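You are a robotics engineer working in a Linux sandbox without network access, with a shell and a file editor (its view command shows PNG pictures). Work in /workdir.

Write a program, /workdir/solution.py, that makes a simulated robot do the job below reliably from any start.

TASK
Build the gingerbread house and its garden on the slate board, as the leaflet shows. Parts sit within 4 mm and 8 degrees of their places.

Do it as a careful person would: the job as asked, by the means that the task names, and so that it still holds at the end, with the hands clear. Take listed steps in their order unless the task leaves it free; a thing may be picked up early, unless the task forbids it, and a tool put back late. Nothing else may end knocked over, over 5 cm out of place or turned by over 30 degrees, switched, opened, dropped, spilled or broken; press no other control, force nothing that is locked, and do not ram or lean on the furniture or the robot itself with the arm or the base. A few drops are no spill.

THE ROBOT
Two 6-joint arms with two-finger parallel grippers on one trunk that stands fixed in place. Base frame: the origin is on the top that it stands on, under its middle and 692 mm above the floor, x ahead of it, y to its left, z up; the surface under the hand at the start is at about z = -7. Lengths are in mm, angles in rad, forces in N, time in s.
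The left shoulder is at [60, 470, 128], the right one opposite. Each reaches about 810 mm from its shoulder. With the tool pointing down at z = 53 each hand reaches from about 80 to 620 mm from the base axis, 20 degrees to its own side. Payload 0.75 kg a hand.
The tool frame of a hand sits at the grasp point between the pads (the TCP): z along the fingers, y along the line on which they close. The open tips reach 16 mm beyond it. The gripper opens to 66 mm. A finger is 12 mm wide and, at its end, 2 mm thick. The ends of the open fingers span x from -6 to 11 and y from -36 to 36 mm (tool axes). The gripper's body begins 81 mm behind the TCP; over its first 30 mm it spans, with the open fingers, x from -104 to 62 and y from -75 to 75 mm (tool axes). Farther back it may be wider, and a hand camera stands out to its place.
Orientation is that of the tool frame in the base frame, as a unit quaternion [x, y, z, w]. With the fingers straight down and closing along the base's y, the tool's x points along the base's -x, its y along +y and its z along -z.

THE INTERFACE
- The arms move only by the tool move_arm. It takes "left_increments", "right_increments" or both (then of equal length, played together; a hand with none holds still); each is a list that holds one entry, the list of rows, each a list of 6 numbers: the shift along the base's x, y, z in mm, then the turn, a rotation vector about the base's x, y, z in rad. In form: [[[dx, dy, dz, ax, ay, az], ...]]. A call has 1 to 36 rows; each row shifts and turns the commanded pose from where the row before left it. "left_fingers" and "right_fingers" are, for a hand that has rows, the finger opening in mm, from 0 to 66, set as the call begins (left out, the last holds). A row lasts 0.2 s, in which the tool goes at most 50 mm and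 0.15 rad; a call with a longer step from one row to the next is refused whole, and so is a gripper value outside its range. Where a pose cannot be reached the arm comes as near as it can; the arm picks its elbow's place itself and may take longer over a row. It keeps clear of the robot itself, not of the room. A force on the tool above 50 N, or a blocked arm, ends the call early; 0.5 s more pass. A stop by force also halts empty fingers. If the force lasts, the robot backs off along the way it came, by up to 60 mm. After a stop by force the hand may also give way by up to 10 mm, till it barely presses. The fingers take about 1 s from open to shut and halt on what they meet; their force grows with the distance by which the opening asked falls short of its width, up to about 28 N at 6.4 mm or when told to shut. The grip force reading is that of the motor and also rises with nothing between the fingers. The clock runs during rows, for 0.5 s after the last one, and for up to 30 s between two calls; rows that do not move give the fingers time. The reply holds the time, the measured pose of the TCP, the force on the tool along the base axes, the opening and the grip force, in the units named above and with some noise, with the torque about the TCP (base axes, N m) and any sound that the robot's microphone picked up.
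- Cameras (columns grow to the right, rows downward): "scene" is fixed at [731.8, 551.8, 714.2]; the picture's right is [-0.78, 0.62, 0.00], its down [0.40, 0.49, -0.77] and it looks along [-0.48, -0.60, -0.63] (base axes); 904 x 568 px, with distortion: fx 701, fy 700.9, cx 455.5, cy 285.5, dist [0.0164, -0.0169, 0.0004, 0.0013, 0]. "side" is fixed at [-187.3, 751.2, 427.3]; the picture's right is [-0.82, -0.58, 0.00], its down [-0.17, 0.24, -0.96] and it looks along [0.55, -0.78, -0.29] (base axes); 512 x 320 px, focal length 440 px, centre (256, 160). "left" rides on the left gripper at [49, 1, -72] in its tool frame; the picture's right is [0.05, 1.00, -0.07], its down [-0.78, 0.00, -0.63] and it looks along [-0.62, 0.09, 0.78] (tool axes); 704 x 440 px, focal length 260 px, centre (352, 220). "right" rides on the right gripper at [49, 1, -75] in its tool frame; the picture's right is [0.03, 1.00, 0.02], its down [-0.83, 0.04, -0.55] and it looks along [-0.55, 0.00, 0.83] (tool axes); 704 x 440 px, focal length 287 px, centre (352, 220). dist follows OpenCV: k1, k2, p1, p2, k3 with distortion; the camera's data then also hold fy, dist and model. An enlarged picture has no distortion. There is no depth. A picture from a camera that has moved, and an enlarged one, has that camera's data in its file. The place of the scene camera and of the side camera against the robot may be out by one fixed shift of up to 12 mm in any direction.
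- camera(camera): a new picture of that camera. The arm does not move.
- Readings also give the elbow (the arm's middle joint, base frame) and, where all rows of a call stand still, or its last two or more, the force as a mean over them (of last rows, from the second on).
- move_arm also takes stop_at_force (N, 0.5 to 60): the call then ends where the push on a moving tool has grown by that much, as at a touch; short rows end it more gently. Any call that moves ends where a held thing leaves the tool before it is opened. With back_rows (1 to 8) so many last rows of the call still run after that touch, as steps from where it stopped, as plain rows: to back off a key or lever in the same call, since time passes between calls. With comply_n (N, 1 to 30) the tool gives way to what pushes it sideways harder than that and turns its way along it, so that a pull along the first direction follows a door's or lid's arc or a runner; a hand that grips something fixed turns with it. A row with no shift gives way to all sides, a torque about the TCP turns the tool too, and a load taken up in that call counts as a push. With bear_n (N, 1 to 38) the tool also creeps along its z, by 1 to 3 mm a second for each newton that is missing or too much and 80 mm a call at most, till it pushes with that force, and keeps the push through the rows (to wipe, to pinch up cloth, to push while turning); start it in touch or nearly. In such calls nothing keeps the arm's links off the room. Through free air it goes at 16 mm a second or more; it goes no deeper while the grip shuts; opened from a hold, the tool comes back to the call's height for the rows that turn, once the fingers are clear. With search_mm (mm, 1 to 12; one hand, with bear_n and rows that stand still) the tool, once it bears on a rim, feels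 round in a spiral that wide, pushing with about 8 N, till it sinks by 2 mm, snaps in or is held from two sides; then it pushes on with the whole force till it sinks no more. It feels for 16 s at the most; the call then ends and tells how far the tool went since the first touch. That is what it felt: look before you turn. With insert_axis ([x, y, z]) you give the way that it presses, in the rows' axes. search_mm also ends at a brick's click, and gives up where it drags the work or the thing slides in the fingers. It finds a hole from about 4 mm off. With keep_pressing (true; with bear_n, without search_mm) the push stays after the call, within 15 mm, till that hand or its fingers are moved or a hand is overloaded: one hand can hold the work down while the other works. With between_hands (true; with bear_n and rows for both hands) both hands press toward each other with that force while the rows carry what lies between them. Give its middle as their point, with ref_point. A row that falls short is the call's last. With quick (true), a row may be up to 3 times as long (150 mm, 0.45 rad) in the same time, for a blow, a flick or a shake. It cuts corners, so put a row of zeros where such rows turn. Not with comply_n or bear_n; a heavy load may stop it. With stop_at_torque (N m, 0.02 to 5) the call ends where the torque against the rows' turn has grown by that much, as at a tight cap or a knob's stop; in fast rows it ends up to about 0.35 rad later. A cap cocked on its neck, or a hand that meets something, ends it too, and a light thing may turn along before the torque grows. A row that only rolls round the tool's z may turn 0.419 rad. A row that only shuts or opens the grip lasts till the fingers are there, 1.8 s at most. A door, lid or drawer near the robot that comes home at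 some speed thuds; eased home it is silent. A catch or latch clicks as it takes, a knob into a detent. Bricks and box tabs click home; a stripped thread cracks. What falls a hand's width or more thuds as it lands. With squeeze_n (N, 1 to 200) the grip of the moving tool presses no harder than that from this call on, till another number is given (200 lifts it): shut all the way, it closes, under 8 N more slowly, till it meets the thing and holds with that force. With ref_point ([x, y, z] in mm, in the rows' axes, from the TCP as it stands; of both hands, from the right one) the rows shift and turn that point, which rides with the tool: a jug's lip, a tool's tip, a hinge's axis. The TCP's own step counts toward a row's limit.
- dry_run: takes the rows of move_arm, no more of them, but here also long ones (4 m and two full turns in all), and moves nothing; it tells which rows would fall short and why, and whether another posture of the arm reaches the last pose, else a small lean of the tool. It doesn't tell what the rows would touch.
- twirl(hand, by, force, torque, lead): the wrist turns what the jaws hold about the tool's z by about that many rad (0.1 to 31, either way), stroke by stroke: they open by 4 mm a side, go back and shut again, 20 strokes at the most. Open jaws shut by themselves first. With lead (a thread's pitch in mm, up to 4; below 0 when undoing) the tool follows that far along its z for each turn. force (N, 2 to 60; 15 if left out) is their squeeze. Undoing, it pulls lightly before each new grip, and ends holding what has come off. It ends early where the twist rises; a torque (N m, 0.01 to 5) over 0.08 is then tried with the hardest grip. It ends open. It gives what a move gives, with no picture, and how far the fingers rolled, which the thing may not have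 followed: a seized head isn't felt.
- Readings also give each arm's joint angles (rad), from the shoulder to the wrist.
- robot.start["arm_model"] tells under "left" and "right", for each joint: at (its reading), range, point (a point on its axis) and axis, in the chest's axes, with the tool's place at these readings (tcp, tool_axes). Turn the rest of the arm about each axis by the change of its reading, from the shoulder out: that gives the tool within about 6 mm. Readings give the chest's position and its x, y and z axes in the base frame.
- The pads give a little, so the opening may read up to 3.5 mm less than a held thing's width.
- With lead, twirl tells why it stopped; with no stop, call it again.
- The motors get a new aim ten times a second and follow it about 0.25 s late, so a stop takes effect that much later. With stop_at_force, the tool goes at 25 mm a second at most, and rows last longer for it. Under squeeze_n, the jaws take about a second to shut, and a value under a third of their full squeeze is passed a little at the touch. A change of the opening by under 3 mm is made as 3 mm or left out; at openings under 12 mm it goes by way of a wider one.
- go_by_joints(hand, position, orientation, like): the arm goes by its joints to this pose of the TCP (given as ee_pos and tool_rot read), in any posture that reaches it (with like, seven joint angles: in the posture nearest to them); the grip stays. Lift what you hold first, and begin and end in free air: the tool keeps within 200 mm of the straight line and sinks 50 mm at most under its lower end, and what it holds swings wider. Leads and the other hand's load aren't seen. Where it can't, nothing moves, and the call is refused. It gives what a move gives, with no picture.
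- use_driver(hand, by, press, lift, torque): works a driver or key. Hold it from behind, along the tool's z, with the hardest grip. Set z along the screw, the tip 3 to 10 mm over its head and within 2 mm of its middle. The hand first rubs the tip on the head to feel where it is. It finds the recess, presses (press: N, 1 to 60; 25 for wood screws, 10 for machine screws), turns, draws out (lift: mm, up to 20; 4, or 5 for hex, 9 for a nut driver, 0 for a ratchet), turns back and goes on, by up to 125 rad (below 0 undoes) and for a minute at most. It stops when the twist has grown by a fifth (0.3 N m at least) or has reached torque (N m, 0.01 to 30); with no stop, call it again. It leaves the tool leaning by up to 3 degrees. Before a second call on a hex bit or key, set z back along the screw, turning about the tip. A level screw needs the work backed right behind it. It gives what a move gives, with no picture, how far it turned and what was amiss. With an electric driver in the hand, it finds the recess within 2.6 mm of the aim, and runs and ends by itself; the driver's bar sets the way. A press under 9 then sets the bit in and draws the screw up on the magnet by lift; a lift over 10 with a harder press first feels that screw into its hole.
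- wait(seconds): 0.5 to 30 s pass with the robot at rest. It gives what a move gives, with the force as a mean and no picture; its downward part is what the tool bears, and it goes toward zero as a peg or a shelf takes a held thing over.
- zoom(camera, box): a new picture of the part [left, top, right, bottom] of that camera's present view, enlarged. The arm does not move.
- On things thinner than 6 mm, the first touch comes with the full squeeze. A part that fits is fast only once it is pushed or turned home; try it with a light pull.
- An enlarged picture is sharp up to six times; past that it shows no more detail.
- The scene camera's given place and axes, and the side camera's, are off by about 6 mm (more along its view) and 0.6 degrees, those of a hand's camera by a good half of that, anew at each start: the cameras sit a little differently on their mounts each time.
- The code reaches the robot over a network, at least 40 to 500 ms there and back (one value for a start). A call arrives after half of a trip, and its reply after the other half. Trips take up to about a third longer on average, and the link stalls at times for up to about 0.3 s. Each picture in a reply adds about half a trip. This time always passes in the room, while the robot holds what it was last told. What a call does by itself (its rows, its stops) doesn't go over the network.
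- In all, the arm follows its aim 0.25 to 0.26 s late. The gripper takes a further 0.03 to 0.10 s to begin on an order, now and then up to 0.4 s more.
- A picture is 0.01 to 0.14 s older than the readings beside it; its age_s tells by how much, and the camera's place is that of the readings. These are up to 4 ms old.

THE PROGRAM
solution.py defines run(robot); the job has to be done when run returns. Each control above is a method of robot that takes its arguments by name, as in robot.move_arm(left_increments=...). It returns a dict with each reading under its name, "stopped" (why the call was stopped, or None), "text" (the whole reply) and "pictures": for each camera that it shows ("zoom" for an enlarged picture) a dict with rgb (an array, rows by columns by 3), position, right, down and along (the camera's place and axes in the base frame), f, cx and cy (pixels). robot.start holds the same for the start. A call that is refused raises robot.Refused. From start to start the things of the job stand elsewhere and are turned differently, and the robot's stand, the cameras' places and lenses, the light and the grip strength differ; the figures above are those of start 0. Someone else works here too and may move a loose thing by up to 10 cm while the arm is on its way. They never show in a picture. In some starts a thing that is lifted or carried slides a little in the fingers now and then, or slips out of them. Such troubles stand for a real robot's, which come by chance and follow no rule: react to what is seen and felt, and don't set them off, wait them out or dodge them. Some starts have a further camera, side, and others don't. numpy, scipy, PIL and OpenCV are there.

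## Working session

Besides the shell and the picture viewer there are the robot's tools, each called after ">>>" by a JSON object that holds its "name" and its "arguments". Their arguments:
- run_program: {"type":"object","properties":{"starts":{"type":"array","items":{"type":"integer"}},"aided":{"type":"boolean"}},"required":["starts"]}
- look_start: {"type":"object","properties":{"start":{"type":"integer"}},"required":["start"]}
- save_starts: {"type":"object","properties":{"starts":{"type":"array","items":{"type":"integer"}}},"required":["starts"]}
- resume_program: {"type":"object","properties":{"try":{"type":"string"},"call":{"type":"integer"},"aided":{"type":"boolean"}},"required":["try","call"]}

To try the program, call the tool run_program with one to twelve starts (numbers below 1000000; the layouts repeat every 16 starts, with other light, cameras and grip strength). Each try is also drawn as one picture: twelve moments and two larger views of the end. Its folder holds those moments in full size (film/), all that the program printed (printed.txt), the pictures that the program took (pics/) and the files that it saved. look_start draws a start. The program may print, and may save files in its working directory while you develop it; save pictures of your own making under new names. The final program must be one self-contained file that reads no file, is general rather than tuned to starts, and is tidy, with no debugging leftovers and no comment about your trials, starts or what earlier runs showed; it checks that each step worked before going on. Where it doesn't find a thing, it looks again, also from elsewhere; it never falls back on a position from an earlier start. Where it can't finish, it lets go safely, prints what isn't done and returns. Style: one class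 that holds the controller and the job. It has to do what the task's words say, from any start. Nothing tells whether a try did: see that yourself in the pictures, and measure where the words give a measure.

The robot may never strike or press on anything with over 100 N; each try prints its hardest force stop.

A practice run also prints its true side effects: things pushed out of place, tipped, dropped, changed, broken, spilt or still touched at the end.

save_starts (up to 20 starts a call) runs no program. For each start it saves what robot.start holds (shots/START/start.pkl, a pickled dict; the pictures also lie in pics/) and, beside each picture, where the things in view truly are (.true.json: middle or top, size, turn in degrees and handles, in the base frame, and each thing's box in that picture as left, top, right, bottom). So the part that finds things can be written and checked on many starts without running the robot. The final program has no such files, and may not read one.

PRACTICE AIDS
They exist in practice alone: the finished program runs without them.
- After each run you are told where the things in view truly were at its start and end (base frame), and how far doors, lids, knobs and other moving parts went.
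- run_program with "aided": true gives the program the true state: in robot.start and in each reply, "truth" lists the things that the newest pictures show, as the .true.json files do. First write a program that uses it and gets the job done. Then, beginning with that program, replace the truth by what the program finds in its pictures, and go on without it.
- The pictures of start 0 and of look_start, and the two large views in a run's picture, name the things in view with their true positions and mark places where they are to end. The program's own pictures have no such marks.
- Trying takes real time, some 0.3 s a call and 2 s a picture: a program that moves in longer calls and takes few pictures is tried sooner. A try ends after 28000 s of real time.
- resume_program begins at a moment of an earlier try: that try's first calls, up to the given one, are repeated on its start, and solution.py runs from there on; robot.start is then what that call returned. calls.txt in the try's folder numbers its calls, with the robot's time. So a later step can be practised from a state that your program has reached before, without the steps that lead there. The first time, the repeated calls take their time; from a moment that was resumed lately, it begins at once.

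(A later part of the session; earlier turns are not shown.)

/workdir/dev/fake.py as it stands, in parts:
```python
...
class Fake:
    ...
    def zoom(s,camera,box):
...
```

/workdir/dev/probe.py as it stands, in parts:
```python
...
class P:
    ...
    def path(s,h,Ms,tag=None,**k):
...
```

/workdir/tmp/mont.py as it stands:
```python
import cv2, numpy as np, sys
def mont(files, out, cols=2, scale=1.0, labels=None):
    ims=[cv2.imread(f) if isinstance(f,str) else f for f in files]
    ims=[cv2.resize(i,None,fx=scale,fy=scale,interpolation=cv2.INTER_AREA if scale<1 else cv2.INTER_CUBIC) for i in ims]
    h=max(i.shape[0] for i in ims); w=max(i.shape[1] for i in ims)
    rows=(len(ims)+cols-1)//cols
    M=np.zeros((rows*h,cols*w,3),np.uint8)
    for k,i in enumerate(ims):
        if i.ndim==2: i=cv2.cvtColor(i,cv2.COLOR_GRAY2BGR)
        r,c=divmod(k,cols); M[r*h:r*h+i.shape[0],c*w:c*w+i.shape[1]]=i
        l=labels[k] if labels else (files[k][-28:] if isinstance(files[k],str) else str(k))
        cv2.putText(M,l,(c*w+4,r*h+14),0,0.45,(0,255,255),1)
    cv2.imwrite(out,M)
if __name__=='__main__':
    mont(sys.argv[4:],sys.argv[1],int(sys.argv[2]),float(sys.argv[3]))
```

View /workdir/tmp/m.png

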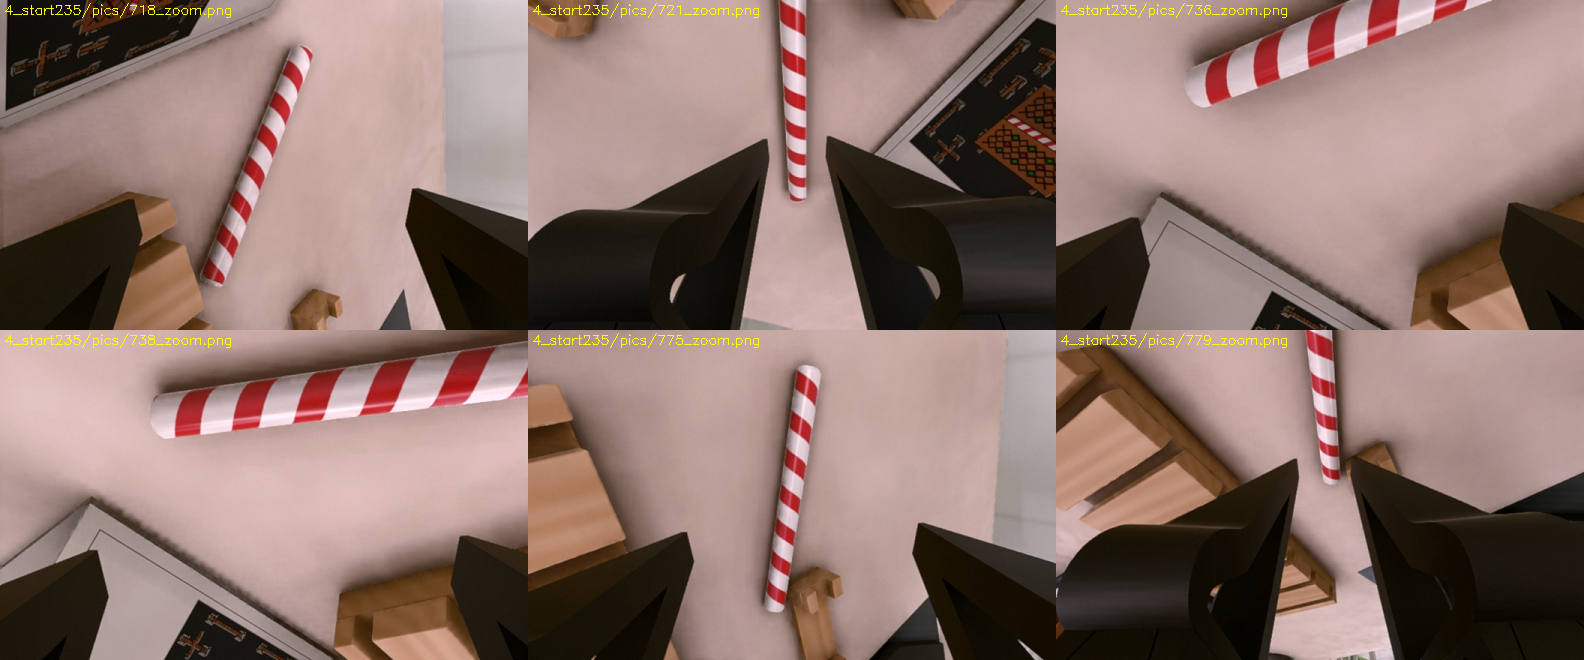

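>>> {"name": "run_program", "arguments": {"starts": [239,240,241,242,243,244,245,246,247,248]}}

```text
start 239: the program ran to its end; ended at 745 s after 707 calls; force stops 0; side effects: none; picture: runs/055_start239/film.png
truly, at the start (base frame, mm): slate board middle [318.0, 66.0, 0.0], turned -6.0 degrees; gingerbread side wall middle [403.0, 369.0, 46.0], turned 106.0 degrees; gingerbread side wall middle [445.0, 381.0, 46.0], turned 106.0 degrees; gingerbread gable middle [488.0, 393.0, 74.0], turned 106.0 degrees; gingerbread gable middle [530.0, 405.0, 74.0], turned 106.0 degrees; gingerbread lower tree half middle [379.0, -215.0, 48.0], turned -84.0 degrees; gingerbread lower tree half middle [339.0, -220.0, 48.0], turned -84.0 degrees; gingerbread upper tree half middle [298.0, -224.0, 48.0], turned -84.0 degrees; gingerbread upper tree half middle [257.0, -229.0, 48.0], turned -84.0 degrees; gingerbread fence middle [135.0, -243.0, 25.0], turned 96.0 degrees; gingerbread fence middle [176.0, -238.0, 25.0], turned 96.0 degrees; gingerbread toadstool middle [217.0, -233.0, 29.0], turned 97.0 degrees; gingerbread roof panel middle [318.0, 345.0, 50.0], turned 106.0 degrees; gingerbread roof panel middle [361.0, 357.0, 50.0], turned 106.0 degrees; candy stick middle [250.0, -454.0, -3.0], turned 31.0 degrees; narrow biscuit rack middle [257.0, -229.0, 5.0], turned -84.0 degrees
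truly, at the end (base frame, mm): slate board middle [318.0, 66.0, 0.0], turned -6.0 degrees; gingerbread side wall middle [371.0, 102.0, 42.0], turned 84.0 degrees; gingerbread side wall middle [274.0, 112.0, 42.0], turned 84.0 degrees; gingerbread gable middle [328.0, 160.0, 70.0], turned 174.0 degrees; gingerbread gable middle [317.0, 55.0, 70.0], turned 174.0 degrees; gingerbread lower tree half middle [201.0, 25.0, 44.0], turned 174.0 degrees; gingerbread lower tree half middle [426.0, 2.0, 44.0], turned 174.0 degrees; gingerbread upper tree half middle [202.0, 25.0, 44.0], turned -96.0 degrees; gingerbread upper tree half middle [425.0, 2.0, 44.0], turned 84.0 degrees; gingerbread fence middle [377.0, -50.0, 21.0], turned 174.0 degrees; gingerbread fence middle [238.0, -37.0, 21.0], turned 174.0 degrees; gingerbread toadstool middle [270.0, 8.0, 25.0], turned 174.0 degrees; gingerbread roof panel middle [288.0, 111.0, 109.0], turned 84.0 degrees; gingerbread roof panel middle [358.0, 104.0, 109.0], turned 84.0 degrees; candy stick middle [323.0, 107.0, 146.0], turned -96.0 degrees; stick rest middle [224.0, -368.0, 5.0], turned 92.0 degrees
All parts are in their places.

start 240: the program ran to its end; ended at 1030 s after 774 calls; force stops 0; side effects: none; picture: runs/055_start240/film.png
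truly, at the start (base frame, mm): slate board middle [302.0, -55.0, 2.0], turned -90.0 degrees; gingerbread side wall middle [154.0, 290.0, 45.0], turned 91.0 degrees; gingerbread side wall middle [278.0, 291.0, 45.0], turned -89.0 degrees; gingerbread gable middle [237.0, 291.0, 71.0], turned 91.0 degrees; gingerbread gable middle [361.0, 292.0, 71.0], turned 91.0 degrees; gingerbread lower tree half middle [415.0, -312.0, 47.0], turned 96.0 degrees; gingerbread lower tree half middle [454.0, -309.0, 47.0], turned -84.0 degrees; gingerbread upper tree half middle [339.0, -320.0, 47.0], turned 96.0 degrees; gingerbread upper tree half middle [377.0, -316.0, 47.0], turned -84.0 degrees; gingerbread fence middle [223.0, -331.0, 26.0], turned 96.0 degrees; gingerbread fence middle [262.0, -327.0, 26.0], turned 96.0 degrees; gingerbread toadstool middle [300.0, -324.0, 29.0], turned 96.0 degrees; gingerbread roof panel middle [195.0, 290.0, 49.0], turned 91.0 degrees; gingerbread roof panel middle [319.0, 292.0, 49.0], turned -89.0 degrees; candy stick middle [177.0, -188.0, 8.0], turned -159.0 degrees; narrow biscuit rack middle [339.0, -320.0, 6.0], turned -84.0 degrees
truly, at the end (base frame, mm): slate board middle [302.0, -55.0, 2.0], turned -90.0 degrees; gingerbread side wall middle [341.0, -9.0, 41.0], turned 0.0 degrees; gingerbread side wall middle [340.0, -102.0, 41.0], turned 0.0 degrees; gingerbread gable middle [392.0, -56.0, 68.0], turned 90.0 degrees; gingerbread gable middle [290.0, -55.0, 68.0], turned 90.0 degrees; gingerbread lower tree half middle [253.0, 51.0, 43.0], turned 90.0 degrees; gingerbread lower tree half middle [251.0, -160.0, 43.0], turned 89.0 degrees; gingerbread upper tree half middle [252.0, -160.0, 43.0], turned -1.0 degrees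; gingerbread upper tree half middle [254.0, 51.0, 43.0], turned -1.0 degrees; gingerbread fence middle [199.0, 12.0, 22.0], turned -90.0 degrees; gingerbread fence middle [198.0, -119.0, 22.0], turned 90.0 degrees; gingerbread toadstool middle [243.0, -13.0, 25.0], turned 90.0 degrees; gingerbread roof panel middle [341.0, -23.0, 104.0], turned 0.0 degrees; gingerbread roof panel middle [340.0, -88.0, 104.0], turned 0.0 degrees; candy stick middle [340.0, -56.0, 139.0], turned 0.0 degrees; wide biscuit rack middle [257.0, 291.0, 6.0], turned -89.0 degrees
All parts are in their places.

start 241: the program ran to its end; ended at 1114 s after 761 calls; force stops 0; side effects: none; picture: runs/055_start241/film.png
truly, at the start (base frame, mm): slate board middle [323.0, 74.0, 3.0], turned -96.0 degrees; gingerbread side wall middle [269.0, 426.0, 49.0], turned 109.0 degrees; gingerbread side wall middle [312.0, 440.0, 49.0], turned 109.0 degrees; gingerbread gable middle [439.0, 483.0, 78.0], turned 109.0 degrees; gingerbread gable middle [482.0, 497.0, 78.0], turned 109.0 degrees; gingerbread lower tree half middle [304.0, -214.0, 51.0], turned 94.0 degrees; gingerbread lower tree half middle [387.0, -208.0, 51.0], turned -86.0 degrees; gingerbread upper tree half middle [346.0, -211.0, 51.0], turned -86.0 degrees; gingerbread upper tree half middle [429.0, -205.0, 51.0], turned 94.0 degrees; gingerbread fence middle [179.0, -223.0, 28.0], turned 94.0 degrees; gingerbread fence middle [221.0, -220.0, 28.0], turned 94.0 degrees; gingerbread toadstool middle [262.0, -217.0, 32.0], turned 94.0 degrees; gingerbread roof panel middle [354.0, 454.0, 53.0], turned 109.0 degrees; gingerbread roof panel middle [397.0, 468.0, 53.0], turned 109.0 degrees; candy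 stick middle [358.0, -346.0, -1.0], turned 20.0 degrees; wide biscuit rack middle [376.0, 461.0, 7.0], turned -71.0 degrees
truly, at the end (base frame, mm): slate board middle [323.0, 75.0, 3.0], turned -96.0 degrees; gingerbread side wall middle [369.0, 121.0, 45.0], turned -6.0 degrees; gingerbread side wall middle [359.0, 21.0, 45.0], turned -6.0 degrees; gingerbread gable middle [310.0, 76.0, 74.0], turned 84.0 degrees; gingerbread gable middle [418.0, 65.0, 74.0], turned -96.0 degrees; gingerbread lower tree half middle [257.0, -34.0, 47.0], turned 84.0 degrees; gingerbread lower tree half middle [280.0, 194.0, 47.0], turned -96.0 degrees; gingerbread upper tree half middle [280.0, 194.0, 47.0], turned -6.0 degrees; gingerbread upper tree half middle [258.0, -35.0, 47.0], turned -5.0 degrees; gingerbread fence middle [217.0, 157.0, 24.0], turned 84.0 degrees; gingerbread fence middle [204.0, 16.0, 24.0], turned 84.0 degrees; gingerbread toadstool middle [263.0, 125.0, 28.0], turned 84.0 degrees; gingerbread roof panel middle [369.0, 106.0, 114.0], turned 174.0 degrees; gingerbread roof panel middle [359.0, 35.0, 114.0], turned 174.0 degrees; candy stick middle [364.0, 71.0, 152.0], turned -6.0 degrees; stick rest middle [340.0, -295.0, 5.0], turned -84.0 degrees
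All parts are in their places.

start 242: the program ran to its end; ended at 824 s after 789 calls; force stops 0; side effects: none; picture: runs/055_start242/film.png
truly, at the start (base frame, mm): slate board middle [335.0, -97.0, 2.0], turned 159.0 degrees; gingerbread side wall middle [262.0, -391.0, 46.0], turned 92.0 degrees; gingerbread side wall middle [304.0, -389.0, 46.0], turned 91.0 degrees; gingerbread gable middle [346.0, -388.0, 73.0], turned 92.0 degrees; gingerbread gable middle [430.0, -385.0, 73.0], turned 92.0 degrees; gingerbread lower tree half middle [423.0, 180.0, 48.0], turned 103.0 degrees; gingerbread lower tree half middle [538.0, 205.0, 48.0], turned -77.0 degrees; gingerbread upper tree half middle [461.0, 188.0, 48.0], turned 103.0 degrees; gingerbread upper tree half middle [500.0, 197.0, 48.0], turned -77.0 degrees; gingerbread fence middle [308.0, 154.0, 26.0], turned 103.0 degrees; gingerbread fence middle [346.0, 163.0, 26.0], turned 103.0 degrees; gingerbread toadstool middle [385.0, 171.0, 30.0], turned 103.0 degrees; gingerbread roof panel middle [473.0, -384.0, 50.0], turned 92.0 degrees; gingerbread roof panel middle [388.0, -386.0, 50.0], turned 92.0 degrees; candy stick middle [64.0, -285.0, -1.0], turned 176.0 degrees; narrow biscuit rack middle [423.0, 180.0, 7.0], turned -77.0 degrees
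truly, at the end (base frame, mm): slate board middle [336.0, -96.0, 2.0], turned 159.0 degrees; gingerbread side wall middle [365.0, -150.0, 42.0], turned -112.0 degrees; gingerbread side wall middle [277.0, -116.0, 42.0], turned 68.0 degrees; gingerbread gable middle [340.0, -86.0, 69.0], turned 158.0 degrees; gingerbread gable middle [302.0, -180.0, 69.0], turned 158.0 degrees; gingerbread lower tree half middle [254.0, -9.0, 44.0], turned 159.0 degrees; gingerbread lower tree half middle [454.0, -88.0, 44.0], turned -22.0 degrees; gingerbread upper tree half middle [254.0, -9.0, 44.0], turned 69.0 degrees; gingerbread upper tree half middle [455.0, -89.0, 44.0], turned -109.0 degrees; gingerbread fence middle [436.0, -22.0, 22.0], turned -21.0 degrees; gingerbread fence middle [313.0, 26.0, 22.0], turned 159.0 degrees; gingerbread toadstool middle [396.0, -55.0, 26.0], turned 159.0 degrees; gingerbread roof panel middle [353.0, -145.0, 106.0], turned 68.0 degrees; gingerbread roof panel middle [290.0, -119.0, 106.0], turned -112.0 degrees; candy stick middle [322.0, -131.0, 142.0], turned -112.0 degrees; wide biscuit rack middle [367.0, -387.0, 7.0], turned -88.0 degrees
Trouble: the side wall did not go all the way down
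All parts are in their places.

start 243: the program ran to its end; ended at 897 s after 728 calls; force stops 0; side effects: none; picture: runs/055_start243/film.png
truly, at the start (base frame, mm): slate board middle [232.0, -8.0, 9.0], turned 91.0 degrees; gingerbread side wall middle [158.0, 234.0, 53.0], turned 117.0 degrees; gingerbread side wall middle [196.0, 253.0, 53.0], turned 117.0 degrees; gingerbread gable middle [308.0, 311.0, 80.0], turned 117.0 degrees; gingerbread gable middle [346.0, 330.0, 80.0], turned 117.0 degrees; gingerbread lower tree half middle [333.0, -259.0, 55.0], turned 96.0 degrees; gingerbread lower tree half middle [450.0, -246.0, 55.0], turned 96.0 degrees; gingerbread upper tree half middle [411.0, -250.0, 55.0], turned 96.0 degrees; gingerbread upper tree half middle [372.0, -255.0, 55.0], turned 96.0 degrees; gingerbread fence middle [216.0, -272.0, 33.0], turned 96.0 degrees; gingerbread fence middle [255.0, -268.0, 33.0], turned 96.0 degrees; gingerbread toadstool middle [294.0, -263.0, 36.0], turned 96.0 degrees; gingerbread roof panel middle [233.0, 272.0, 57.0], turned 117.0 degrees; gingerbread roof panel middle [271.0, 292.0, 57.0], turned 117.0 degrees; candy stick middle [278.0, -420.0, 6.0], turned 8.0 degrees; gherkins jar middle [482.0, 69.0, 66.0], turned -136.0 degrees
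truly, at the end (base frame, mm): slate board middle [233.0, -8.0, 9.0], turned 91.0 degrees; gingerbread side wall middle [192.0, 38.0, 49.0], turned 2.0 degrees; gingerbread side wall middle [194.0, -56.0, 49.0], turned 2.0 degrees; gingerbread gable middle [244.0, -8.0, 76.0], turned 92.0 degrees; gingerbread gable middle [143.0, -11.0, 76.0], turned 92.0 degrees; gingerbread lower tree half middle [281.0, 101.0, 51.0], turned 92.0 degrees; gingerbread lower tree half middle [286.0, -115.0, 51.0], turned 92.0 degrees; gingerbread upper tree half middle [281.0, 100.0, 51.0], turned 2.0 degrees; gingerbread upper tree half middle [287.0, -114.0, 51.0], turned 2.0 degrees; gingerbread fence middle [341.0, -72.0, 29.0], turned -88.0 degrees; gingerbread fence middle [337.0, 61.0, 29.0], turned 91.0 degrees; gingerbread toadstool middle [294.0, -48.0, 33.0], turned 91.0 degrees; gingerbread roof panel middle [195.0, -43.0, 113.0], turned -178.0 degrees; gingerbread roof panel middle [192.0, 24.0, 113.0], turned 2.0 degrees; candy stick middle [192.0, -10.0, 149.0], turned -178.0 degrees; stick rest middle [296.0, -346.0, 13.0], turned -81.0 degrees
All parts are in their places.

start 244: the program ran to its end; ended at 930 s after 762 calls; force stops 0; side effects: none; picture: runs/055_start244/film.png
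truly, at the start (base frame, mm): slate board middle [245.0, 96.0, 1.0], turned 98.0 degrees; gingerbread side wall middle [345.0, 401.0, 47.0], turned -73.0 degrees; gingerbread side wall middle [260.0, 376.0, 47.0], turned 107.0 degrees; gingerbread gable middle [387.0, 414.0, 75.0], turned 107.0 degrees; gingerbread gable middle [430.0, 426.0, 75.0], turned 107.0 degrees; gingerbread lower tree half middle [399.0, -222.0, 49.0], turned 89.0 degrees; gingerbread lower tree half middle [358.0, -221.0, 49.0], turned 89.0 degrees; gingerbread upper tree half middle [316.0, -220.0, 49.0], turned 89.0 degrees; gingerbread upper tree half middle [440.0, -222.0, 49.0], turned 89.0 degrees; gingerbread fence middle [193.0, -218.0, 26.0], turned 89.0 degrees; gingerbread fence middle [234.0, -219.0, 26.0], turned 89.0 degrees; gingerbread toadstool middle [275.0, -219.0, 30.0], turned 89.0 degrees; gingerbread roof panel middle [302.0, 388.0, 51.0], turned 107.0 degrees; gingerbread roof panel middle [217.0, 363.0, 51.0], turned -73.0 degrees; candy stick middle [216.0, -344.0, -3.0], turned -31.0 degrees; narrow biscuit rack middle [316.0, -220.0, 5.0], turned -91.0 degrees
truly, at the end (base frame, mm): slate board middle [245.0, 96.0, 1.0], turned 98.0 degrees; gingerbread side wall middle [212.0, 41.0, 43.0], turned -172.0 degrees; gingerbread side wall middle [198.0, 139.0, 43.0], turned -172.0 degrees; gingerbread gable middle [152.0, 83.0, 71.0], turned 98.0 degrees; gingerbread gable middle [258.0, 97.0, 71.0], turned -82.0 degrees; gingerbread lower tree half middle [315.0, -9.0, 45.0], turned 98.0 degrees; gingerbread lower tree half middle [284.0, 216.0, 45.0], turned 98.0 degrees; gingerbread upper tree half middle [285.0, 215.0, 45.0], turned -172.0 degrees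; gingerbread upper tree half middle [315.0, -8.0, 45.0], turned 7.0 degrees; gingerbread fence middle [347.0, 181.0, 22.0], turned 98.0 degrees; gingerbread fence middle [366.0, 42.0, 22.0], turned -82.0 degrees; gingerbread toadstool middle [314.0, 62.0, 26.0], turned 98.0 degrees; gingerbread roof panel middle [211.0, 55.0, 110.0], turned -172.0 degrees; gingerbread roof panel middle [200.0, 125.0, 110.0], turned -172.0 degrees; candy stick middle [204.0, 90.0, 148.0], turned -172.0 degrees; wide biscuit rack middle [324.0, 395.0, 5.0], turned -73.0 degrees
All parts are in their places.

start 245: the program ran to its end; ended at 913 s after 735 calls; force stops 0; side effects: none; picture: runs/055_start245/film.png
truly, at the start (base frame, mm): slate board middle [301.0, -78.0, 4.0], turned -73.0 degrees; gingerbread side wall middle [129.0, 252.0, 48.0], turned 80.0 degrees; gingerbread side wall middle [170.0, 245.0, 48.0], turned 80.0 degrees; gingerbread gable middle [294.0, 223.0, 74.0], turned 80.0 degrees; gingerbread gable middle [335.0, 216.0, 74.0], turned 80.0 degrees; gingerbread lower tree half middle [350.0, -330.0, 50.0], turned 95.0 degrees; gingerbread lower tree half middle [466.0, -319.0, 50.0], turned -85.0 degrees; gingerbread upper tree half middle [428.0, -323.0, 50.0], turned 95.0 degrees; gingerbread upper tree half middle [389.0, -326.0, 50.0], turned -85.0 degrees; gingerbread fence middle [234.0, -340.0, 28.0], turned 95.0 degrees; gingerbread fence middle [273.0, -337.0, 28.0], turned 95.0 degrees; gingerbread toadstool middle [311.0, -316.0, 32.0], turned 95.0 degrees; gingerbread roof panel middle [211.0, 238.0, 52.0], turned 80.0 degrees; gingerbread roof panel middle [252.0, 231.0, 52.0], turned 80.0 degrees; candy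 stick middle [127.0, -272.0, 1.0], turned -8.0 degrees; rooibos box middle [539.0, -30.0, 50.0], turned 121.0 degrees
truly, at the end (base frame, mm): slate board middle [301.0, -78.0, 4.0], turned -73.0 degrees; gingerbread side wall middle [324.0, -22.0, 44.0], turned 17.0 degrees; gingerbread side wall middle [352.0, -111.0, 44.0], turned 17.0 degrees; gingerbread gable middle [386.0, -51.0, 71.0], turned 107.0 degrees; gingerbread gable middle [289.0, -81.0, 71.0], turned 107.0 degrees; gingerbread lower tree half middle [284.0, -195.0, 46.0], turned 107.0 degrees; gingerbread lower tree half middle [221.0, 10.0, 46.0], turned 107.0 degrees; gingerbread upper tree half middle [222.0, 9.0, 46.0], turned -163.0 degrees; gingerbread upper tree half middle [283.0, -195.0, 46.0], turned 18.0 degrees; gingerbread fence middle [181.0, -45.0, 24.0], turned 107.0 degrees; gingerbread fence middle [220.0, -172.0, 24.0], turned 107.0 degrees; gingerbread toadstool middle [231.0, -56.0, 28.0], turned -73.0 degrees; gingerbread roof panel middle [326.0, -35.0, 108.0], turned 17.0 degrees; gingerbread roof panel middle [347.0, -98.0, 108.0], turned -163.0 degrees; candy stick middle [337.0, -66.0, 143.0], turned 17.0 degrees; hob cream bottle middle [381.0, -458.0, 110.0], turned 82.0 degrees
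All parts are in their places.

start 246: the program ran to its end; ended at 1029 s after 736 calls; force stops 0; side effects: none; picture: runs/055_start246/film.png
truly, at the start (base frame, mm): slate board middle [233.0, 16.0, -1.0], turned -87.0 degrees; gingerbread side wall middle [230.0, 277.0, 41.0], turned -82.0 degrees; gingerbread side wall middle [270.0, 283.0, 41.0], turned 98.0 degrees; gingerbread gable middle [310.0, 288.0, 67.0], turned 98.0 degrees; gingerbread gable middle [150.0, 266.0, 67.0], turned -82.0 degrees; gingerbread lower tree half middle [309.0, -231.0, 43.0], turned 99.0 degrees; gingerbread lower tree half middle [346.0, -225.0, 43.0], turned 99.0 degrees; gingerbread upper tree half middle [383.0, -218.0, 43.0], turned 99.0 degrees; gingerbread upper tree half middle [420.0, -212.0, 43.0], turned 99.0 degrees; gingerbread fence middle [198.0, -249.0, 22.0], turned 99.0 degrees; gingerbread fence middle [235.0, -243.0, 22.0], turned 99.0 degrees; gingerbread toadstool middle [272.0, -237.0, 25.0], turned 99.0 degrees; gingerbread roof panel middle [351.0, 294.0, 45.0], turned 98.0 degrees; gingerbread roof panel middle [190.0, 272.0, 45.0], turned 98.0 degrees; candy stick middle [306.0, -312.0, -4.0], turned -180.0 degrees; narrow biscuit rack middle [309.0, -231.0, 3.0], turned -81.0 degrees
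truly, at the end (base frame, mm): slate board middle [233.0, 16.0, -1.0], turned -87.0 degrees; gingerbread side wall middle [268.0, 63.0, 37.0], turned -177.0 degrees; gingerbread side wall middle [273.0, -27.0, 37.0], turned 3.0 degrees; gingerbread gable middle [221.0, 16.0, 63.0], turned 93.0 degrees; gingerbread gable middle [320.0, 21.0, 63.0], turned 93.0 degrees; gingerbread lower tree half middle [189.0, -89.0, 39.0], turned 93.0 degrees; gingerbread lower tree half middle [179.0, 116.0, 39.0], turned 93.0 degrees; gingerbread upper tree half middle [178.0, 116.0, 39.0], turned -177.0 degrees; gingerbread upper tree half middle [189.0, -89.0, 39.0], turned -178.0 degrees; gingerbread fence middle [127.0, 75.0, 18.0], turned -87.0 degrees; gingerbread fence middle [134.0, -53.0, 18.0], turned 93.0 degrees; gingerbread toadstool middle [172.0, 52.0, 22.0], turned 93.0 degrees; gingerbread roof panel middle [273.0, -13.0, 99.0], turned -177.0 degrees; gingerbread roof panel middle [269.0, 51.0, 99.0], turned 3.0 degrees; candy stick middle [270.0, 19.0, 133.0], turned -177.0 degrees; wide biscuit rack middle [250.0, 280.0, 3.0], turned -82.0 degrees
Trouble: the fingers did not get round the upper tree half
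All parts are in their places.

start 247: the program ran to its end; ended at 1010 s after 752 calls; force stops 0; side effects: none; picture: runs/055_start247/film.png
truly, at the start (base frame, mm): slate board middle [298.0, -59.0, 5.0], turned 175.0 degrees; gingerbread side wall middle [273.0, 297.0, 48.0], turned 73.0 degrees; gingerbread side wall middle [390.0, 260.0, 48.0], turned 73.0 degrees; gingerbread gable middle [429.0, 248.0, 74.0], turned 73.0 degrees; gingerbread gable middle [468.0, 236.0, 74.0], turned 73.0 degrees; gingerbread lower tree half middle [450.0, -314.0, 50.0], turned 72.0 degrees; gingerbread lower tree half middle [413.0, -303.0, 50.0], turned 72.0 degrees; gingerbread upper tree half middle [377.0, -291.0, 50.0], turned 72.0 degrees; gingerbread upper tree half middle [486.0, -326.0, 50.0], turned 72.0 degrees; gingerbread fence middle [268.0, -257.0, 29.0], turned 72.0 degrees; gingerbread fence middle [304.0, -268.0, 29.0], turned 72.0 degrees; gingerbread toadstool middle [341.0, -280.0, 32.0], turned 72.0 degrees; gingerbread roof panel middle [351.0, 272.0, 52.0], turned 73.0 degrees; gingerbread roof panel middle [312.0, 285.0, 52.0], turned 73.0 degrees; candy stick middle [143.0, -289.0, 2.0], turned 31.0 degrees; narrow biscuit rack middle [377.0, -291.0, 10.0], turned -108.0 degrees
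truly, at the end (base frame, mm): slate board middle [298.0, -59.0, 5.0], turned 175.0 degrees; gingerbread side wall middle [249.0, -93.0, 44.0], turned -95.0 degrees; gingerbread side wall middle [340.0, -100.0, 44.0], turned -95.0 degrees; gingerbread gable middle [299.0, -47.0, 70.0], turned -5.0 degrees; gingerbread gable middle [290.0, -146.0, 70.0], turned 175.0 degrees; gingerbread lower tree half middle [197.0, 0.0, 46.0], turned -5.0 degrees; gingerbread lower tree half middle [407.0, -18.0, 46.0], turned 175.0 degrees; gingerbread upper tree half middle [407.0, -18.0, 46.0], turned -95.0 degrees; gingerbread upper tree half middle [197.0, 0.0, 46.0], turned 85.0 degrees; gingerbread fence middle [242.0, 49.0, 25.0], turned 175.0 degrees; gingerbread fence middle [371.0, 38.0, 25.0], turned 175.0 degrees; gingerbread toadstool middle [342.0, -4.0, 28.0], turned -5.0 degrees; gingerbread roof panel middle [262.0, -94.0, 107.0], turned -95.0 degrees; gingerbread roof panel middle [327.0, -99.0, 107.0], turned -95.0 degrees; candy stick middle [294.0, -96.0, 141.0], turned 85.0 degrees; pepper mill middle [347.0, 458.0, 89.0], turned -110.0 degrees
Trouble: the side wall has been moved
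All parts are in their places.

start 248: the program ran to its end; ended at 1062 s after 780 calls; force stops 0; side effects: none; picture: runs/055_start248/film.png
truly, at the start (base frame, mm): slate board middle [431.0, 82.0, 1.0], turned -94.0 degrees; gingerbread side wall middle [370.0, 395.0, 47.0], turned -112.0 degrees; gingerbread side wall middle [329.0, 411.0, 47.0], turned -112.0 degrees; gingerbread gable middle [411.0, 379.0, 75.0], turned 68.0 degrees; gingerbread gable middle [452.0, 363.0, 75.0], turned 68.0 degrees; gingerbread lower tree half middle [453.0, -176.0, 49.0], turned -89.0 degrees; gingerbread lower tree half middle [412.0, -177.0, 49.0], turned 91.0 degrees; gingerbread upper tree half middle [371.0, -178.0, 49.0], turned -89.0 degrees; gingerbread upper tree half middle [494.0, -175.0, 49.0], turned 92.0 degrees; gingerbread fence middle [249.0, -181.0, 27.0], turned 91.0 degrees; gingerbread fence middle [290.0, -180.0, 27.0], turned 91.0 degrees; gingerbread toadstool middle [330.0, -179.0, 30.0], turned 91.0 degrees; gingerbread roof panel middle [288.0, 428.0, 51.0], turned -112.0 degrees; gingerbread roof panel middle [247.0, 444.0, 51.0], turned -112.0 degrees; candy stick middle [153.0, -81.0, -2.0], turned 71.0 degrees; narrow biscuit rack middle [371.0, -178.0, 6.0], turned -89.0 degrees
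truly, at the end (base frame, mm): slate board middle [431.0, 82.0, 1.0], turned -94.0 degrees; gingerbread side wall middle [469.0, 31.0, 43.0], turned 176.0 degrees; gingerbread side wall middle [475.0, 129.0, 43.0], turned -4.0 degrees; gingerbread gable middle [419.0, 83.0, 71.0], turned -94.0 degrees; gingerbread gable middle [525.0, 76.0, 71.0], turned 86.0 degrees; gingerbread lower tree half middle [386.0, 198.0, 45.0], turned 86.0 degrees; gingerbread lower tree half middle [372.0, -26.0, 45.0], turned 86.0 degrees; gingerbread upper tree half middle [372.0, -26.0, 45.0], turned 176.0 degrees; gingerbread upper tree half middle [386.0, 198.0, 45.0], turned 176.0 degrees; gingerbread fence middle [317.0, 19.0, 22.0], turned 87.0 degrees; gingerbread fence middle [326.0, 158.0, 22.0], turned 86.0 degrees; gingerbread toadstool middle [371.0, 128.0, 26.0], turned 87.0 degrees; gingerbread roof panel middle [469.0, 45.0, 110.0], turned -4.0 degrees; gingerbread roof panel middle [474.0, 115.0, 110.0], turned 176.0 degrees; candy stick middle [473.0, 80.0, 147.0], turned 176.0 degrees; stick rest middle [341.0, -349.0, 3.0], turned -82.0 degrees
All parts are in their places.
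```

```bash
cd /workdir; cat > tmp/end055.txt <<'E'
239|318 66 0 -6;371 102 42 84;274 112 42 84;328 160 70 174;317 55 70 174;201 25 44 174;426 2 44 174;202 25 44 -96;425 2 44 84;377 -50 21 174;238 -37 21 174;270 8 25 174;288 111 109 84;358 104 109 84;323 107 146 -96
240|302 -55 2 -90;341 -9 41 0;340 -102 41 0;392 -56 68 90;290 -55 68 90;253 51 43 90;251 -160 43 89;252 -160 43 -1;254 51 43 -1;199 12 22 -90;198 -119 22 90;243 -13 25 90;341 -23 104 0;340 -88 104 0;340 -56 139 0
241|323 75 3 -96;369 121 45 -6;359 21 45 -6;310 76 74 84;418 65 74 -96;257 -34 47 84;280 194 47 -96;280 194 47 -6;258 -35 47 -5;217 157 24 84;204 16 24 84;263 125 28 84;369 106 114 174;359 35 114 174;364 71 152 -6
242|336 -96 2 159;365 -150 42 -112;277 -116 42 68;340 -86 69 158;302 -180 69 158;254 -9 44 159;454 -88 44 -22;254 -9 44 69;455 -89 44 -109;436 -22 22 -21;313 26 22 159;396 -55 26 159;353 -145 106 68;290 -119 106 -112;322 -131 142 -112
243|233 -8 9 91;192 38 49 2;194 -56 49 2;244 -8 76 92;143 -11 76 92;281 101 51 92;286 -115 51 92;281 100 51 2;287 -114 51 2;341 -72 29 -88;337 61 29 91;294 -48 33 91;195 -43 113 -178;192 24 113 2;192 -10 149 -178
244|245 96 1 98;212 41 43 -172;198 139 43 -172;152 83 71 98;258 97 71 -82;315 -9 45 98;284 216 45 98;285 215 45 -172;315 -8 45 7;347 181 22 98;366 42 22 -82;314 62 26 98;211 55 110 -172;200 125 110 -172;204 90 148 -172
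245|301 -78 4 -73;324 -22 44 17;352 -111 44 17;386 -51 71 107;289 -81 71 107;284 -195 46 107;221 10 46 107;222 9 46 -163;283 -195 46 18;181 -45 24 107;220 -172 24 107;231 -56 28 -73;326 -35 108 17;347 -98 108 -163;337 -66 143 17
246|233 16 -1 -87;268 63 37 -177;273 -27 37 3;221 16 63 93;320 21 63 93;189 -89 39 93;179 116 39 93;178 116 39 -177;189 -89 39 -178;127 75 18 -87;134 -53 18 93;172 52 22 93;273 -13 99 -177;269 51 99 3;270 19 133 -177
247|298 -59 5 175;249 -93 44 -95;340 -100 44 -95;299 -47 70 -5;290 -146 70 175;197 0 46 -5;407 -18 46 175;407 -18 46 -95;197 0 46 85;242 49 25 175;371 38 25 175;342 -4 28 -5;262 -94 107 -95;327 -99 107 -95;294 -96 141 85
248|431 82 1 -94;469 31 43 176;475 129 43 -4;419 83 71 -94;525 76 71 86;386 198 45 86;372 -26 45 86;372 -26 45 176;386 198 45 176;317 19 22 87;326 158 22 86;371 128 26 87;469 45 110 -4;474 115 110 176;473 80 147 176
E
python3 tmp/endcheck.py tmp/end055.txt; cmp solution.py dev/sol_054.py && cmp solution.py runs/055_start248/solution.py && echo same; grep -nE "open\(|pickle|imwrite|imread|truth|^import|^from|^class |print\(" solution.py; cat runs/05[45]_*/printed.txt | sort | uniq -c; ls runs/055_start248/film | tail -3; python3 tmp/mont.py tmp/m.png 5 0.42 $(for r in runs/054_* runs/055_*; do python3 - $r <<'E'
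import sys,glob,os
from PIL import Image
fs=sorted(glob.glob(sys.argv[1]+'/pics/*zoom.png'),key=lambda f:int(os.path.basename(f).split('_')[0]))[-4:]
print(max(fs[::-1],key=lambda f:Image.open(f).size[0]))
E
done)
```

```text
239 scale 1.026 worst 2.0 mm (up), 0.3 deg, distinct places 14
240 scale 0.963 worst 1.7 mm (gable), 0.5 deg, distinct places 14
241 scale 1.045 worst 2.1 mm (roof), 0.7 deg, distinct places 14
242 scale 0.981 worst 1.6 mm (candy), 2.5 deg, distinct places 14
243 scale 0.982 worst 2.0 mm (candy), 0.5 deg, distinct places 14
244 scale 1.033 worst 2.6 mm (up), 0.9 deg, distinct places 14
245 scale 0.976 worst 2.6 mm (roof), 1.0 deg, distinct places 14
246 scale 0.942 worst 1.3 mm (lo), 1.1 deg, distinct places 14
247 scale 0.957 worst 1.4 mm (toad), 0.1 deg, distinct places 14
248 scale 1.023 worst 1.8 mm (lo), 0.6 deg, distinct places 14
same
10:import itertools
11:from types import SimpleNamespace as Record
13:import cv2
14:import numpy as np
15:from scipy import ndimage
16:from scipy.optimize import linear_sum_assignment
17:from scipy.sparse.csgraph import dijkstra
18:from scipy.spatial import ConvexHull
19:from scipy.spatial.distance import cdist
20:from scipy.spatial.transform import Rotation
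645:class Builder:
2417:            print("Trouble: %s" % trouble)
2470:        print("Not done: " + ", ".join(missing) if missing else "All parts are in their places.")
     20 All parts are in their places.
      1 Trouble: the candy stick is not where it was
      1 Trouble: the fingers did not get round the upper tree half
      1 Trouble: the fingers missed the candy stick
      1 Trouble: the right arm can't make way
      1 Trouble: the side wall did not go all the way down
      1 Trouble: the side wall has been moved
09_831s.png
10_923s.png
11_1062s.png
```

View /workdir/tmp/m.png

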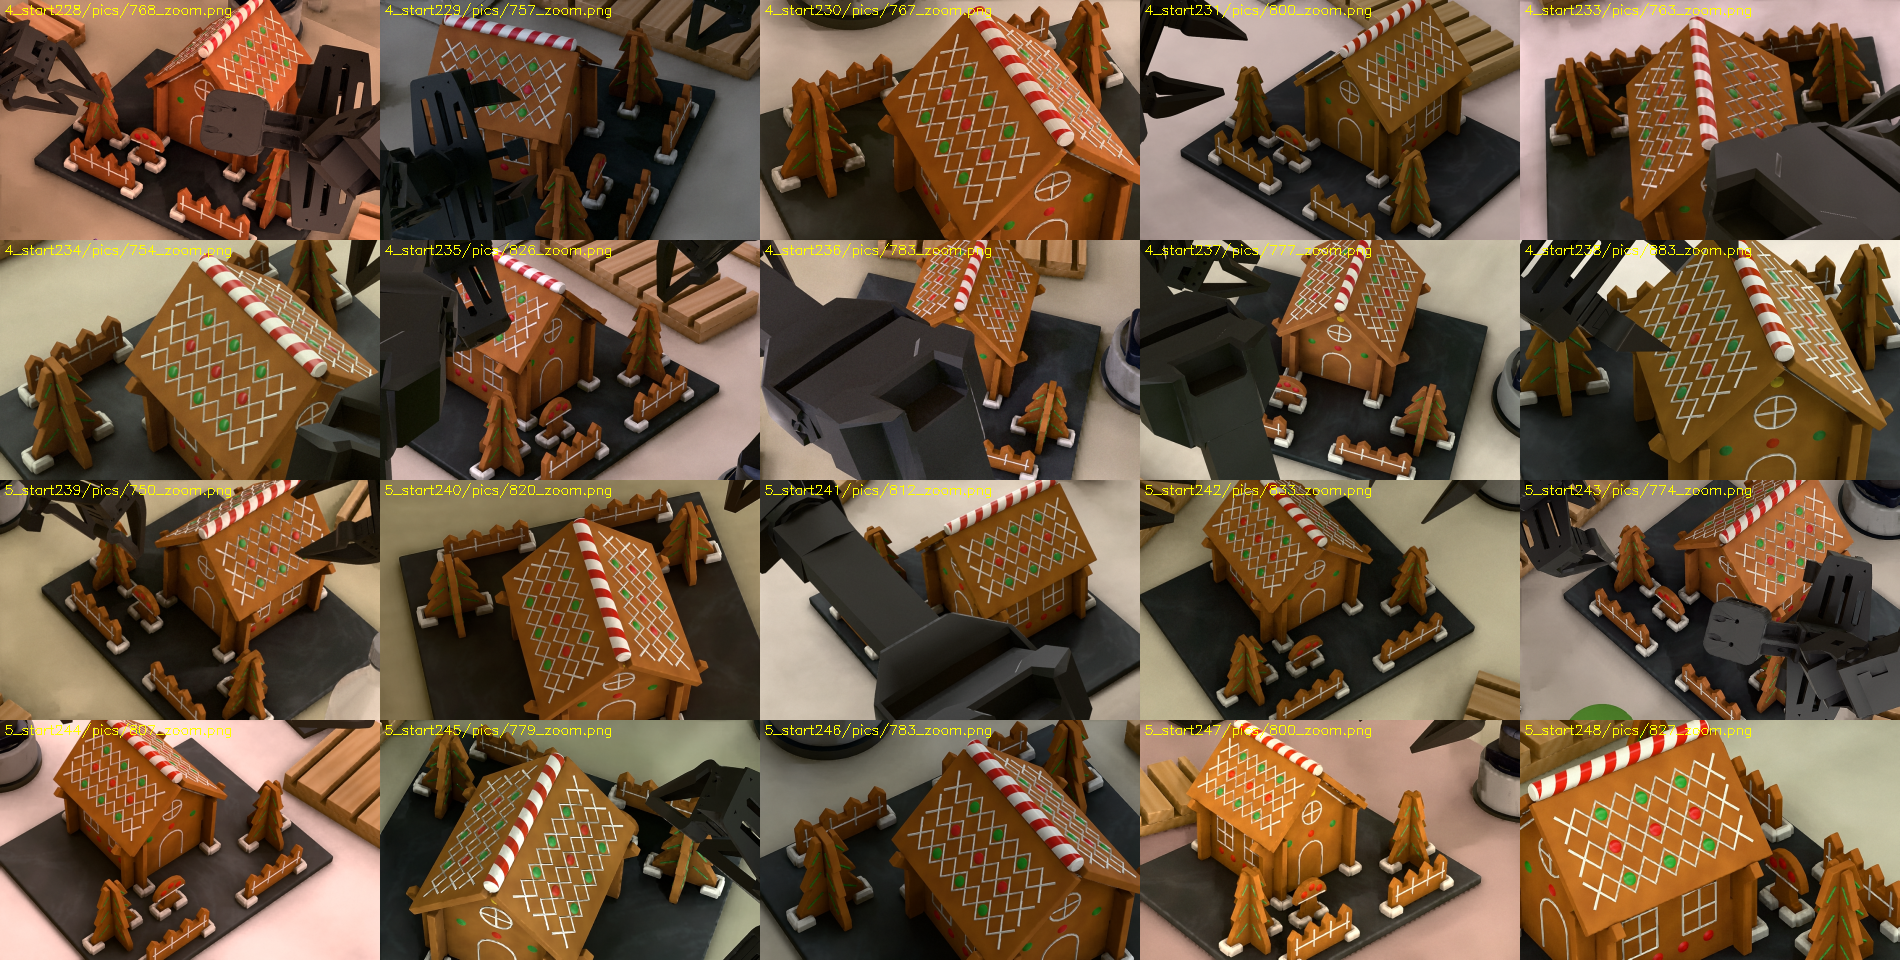

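```bash
cd /workdir && cmp solution.py dev/sol_054.py && echo identical && python3 -m py_compile solution.py && echo compiles && wc -l solution.py && grep -nE '^class |^def |^import |^from ' solution.py && echo '--- file access / truth use:' && (grep -nE 'open\(|truth|pickle|imwrite|imread|np\.load|np\.save' solution.py || echo none)
```

```text
identical
compiles
2476 solution.py
10:import itertools
11:from types import SimpleNamespace as Record
13:import cv2
14:import numpy as np
15:from scipy import ndimage
16:from scipy.optimize import linear_sum_assignment
17:from scipy.sparse.csgraph import dijkstra
18:from scipy.spatial import ConvexHull
19:from scipy.spatial.distance import cdist
20:from scipy.spatial.transform import Rotation
27:def length(v):
31:def unit(v):
35:def dot(a, b):
39:def shift(v):
47:def turn(axis, angle):
57:def twist(v):
65:def step_between(a, b):
71:def blend(a, b, shares):
76:def inverse(pose):
80:def carry(pose, points):
88:def adjoint(pose):
97:def among(thing, things):
101:def corners(low, high):
137:def link_frames(q):
149:def solve_joints(tool):
162:def joint_room(q):
168:def joint_loads(q):
176:def joint_slack(q):
180:def arm_balls(links, hand):
188:def mast_distance(points):
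192:def base_distance(points):
197:def hull_planes(points):
201:def finger_solids(side):
207:def finger_balls(gap):
222:def crosses(planes, start, ends, margin):
239:def prism(polygon, thick, stuff, frame=np.eye(4), bevel=0.4, spacing=2.0):
270:def block(middle, size, stuff, frame=np.eye(4), **finish):
275:def polygon_distance(solid, points):
286:def shape_distance(shape, points, reach=FIELD_RIM):
301:def box_span(low, high, start, rays):
310:def shape_hits(shape, start, rays):
326:def make_shape(solids, bulk=None, **more):
336:def rim_balls(polygon, radius, spacing):
343:def biscuit(half, holds, pinches=()):
353:def slot(x, mouth, end):
359:def rack_shape(width, pitch, contents, gap=7.6):
370:def standing(x, y, quarter=0):
374:def sloping(side):
399:def board_shape():
412:def leaflet_shape(lean, size):
418:def kit_shapes():
457:def camera_pose(data):
463:def tones(rgb):
470:def project(picture, points):
476:def pixel_rays(picture, stride):
482:def in_frame(picture, pixels, depth, rim=5):
486:def pick(image, pixels):
493:def edge_candidates(picture, pixels, normals, cues, reach):
512:def contrast(picture, inner, outer, cues):
521:def balanced(picture):
528:def brownness(picture, least):
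534:def redness(colours):
539:def stripiness(picture):
549:def bare_patches(picture):
564:def map_points(cell, z):
570:def oblong(half):
575:def match_clips(picture, clips, height):
645:class Builder:
2473:def run(robot):
--- file access / truth use:
none
```

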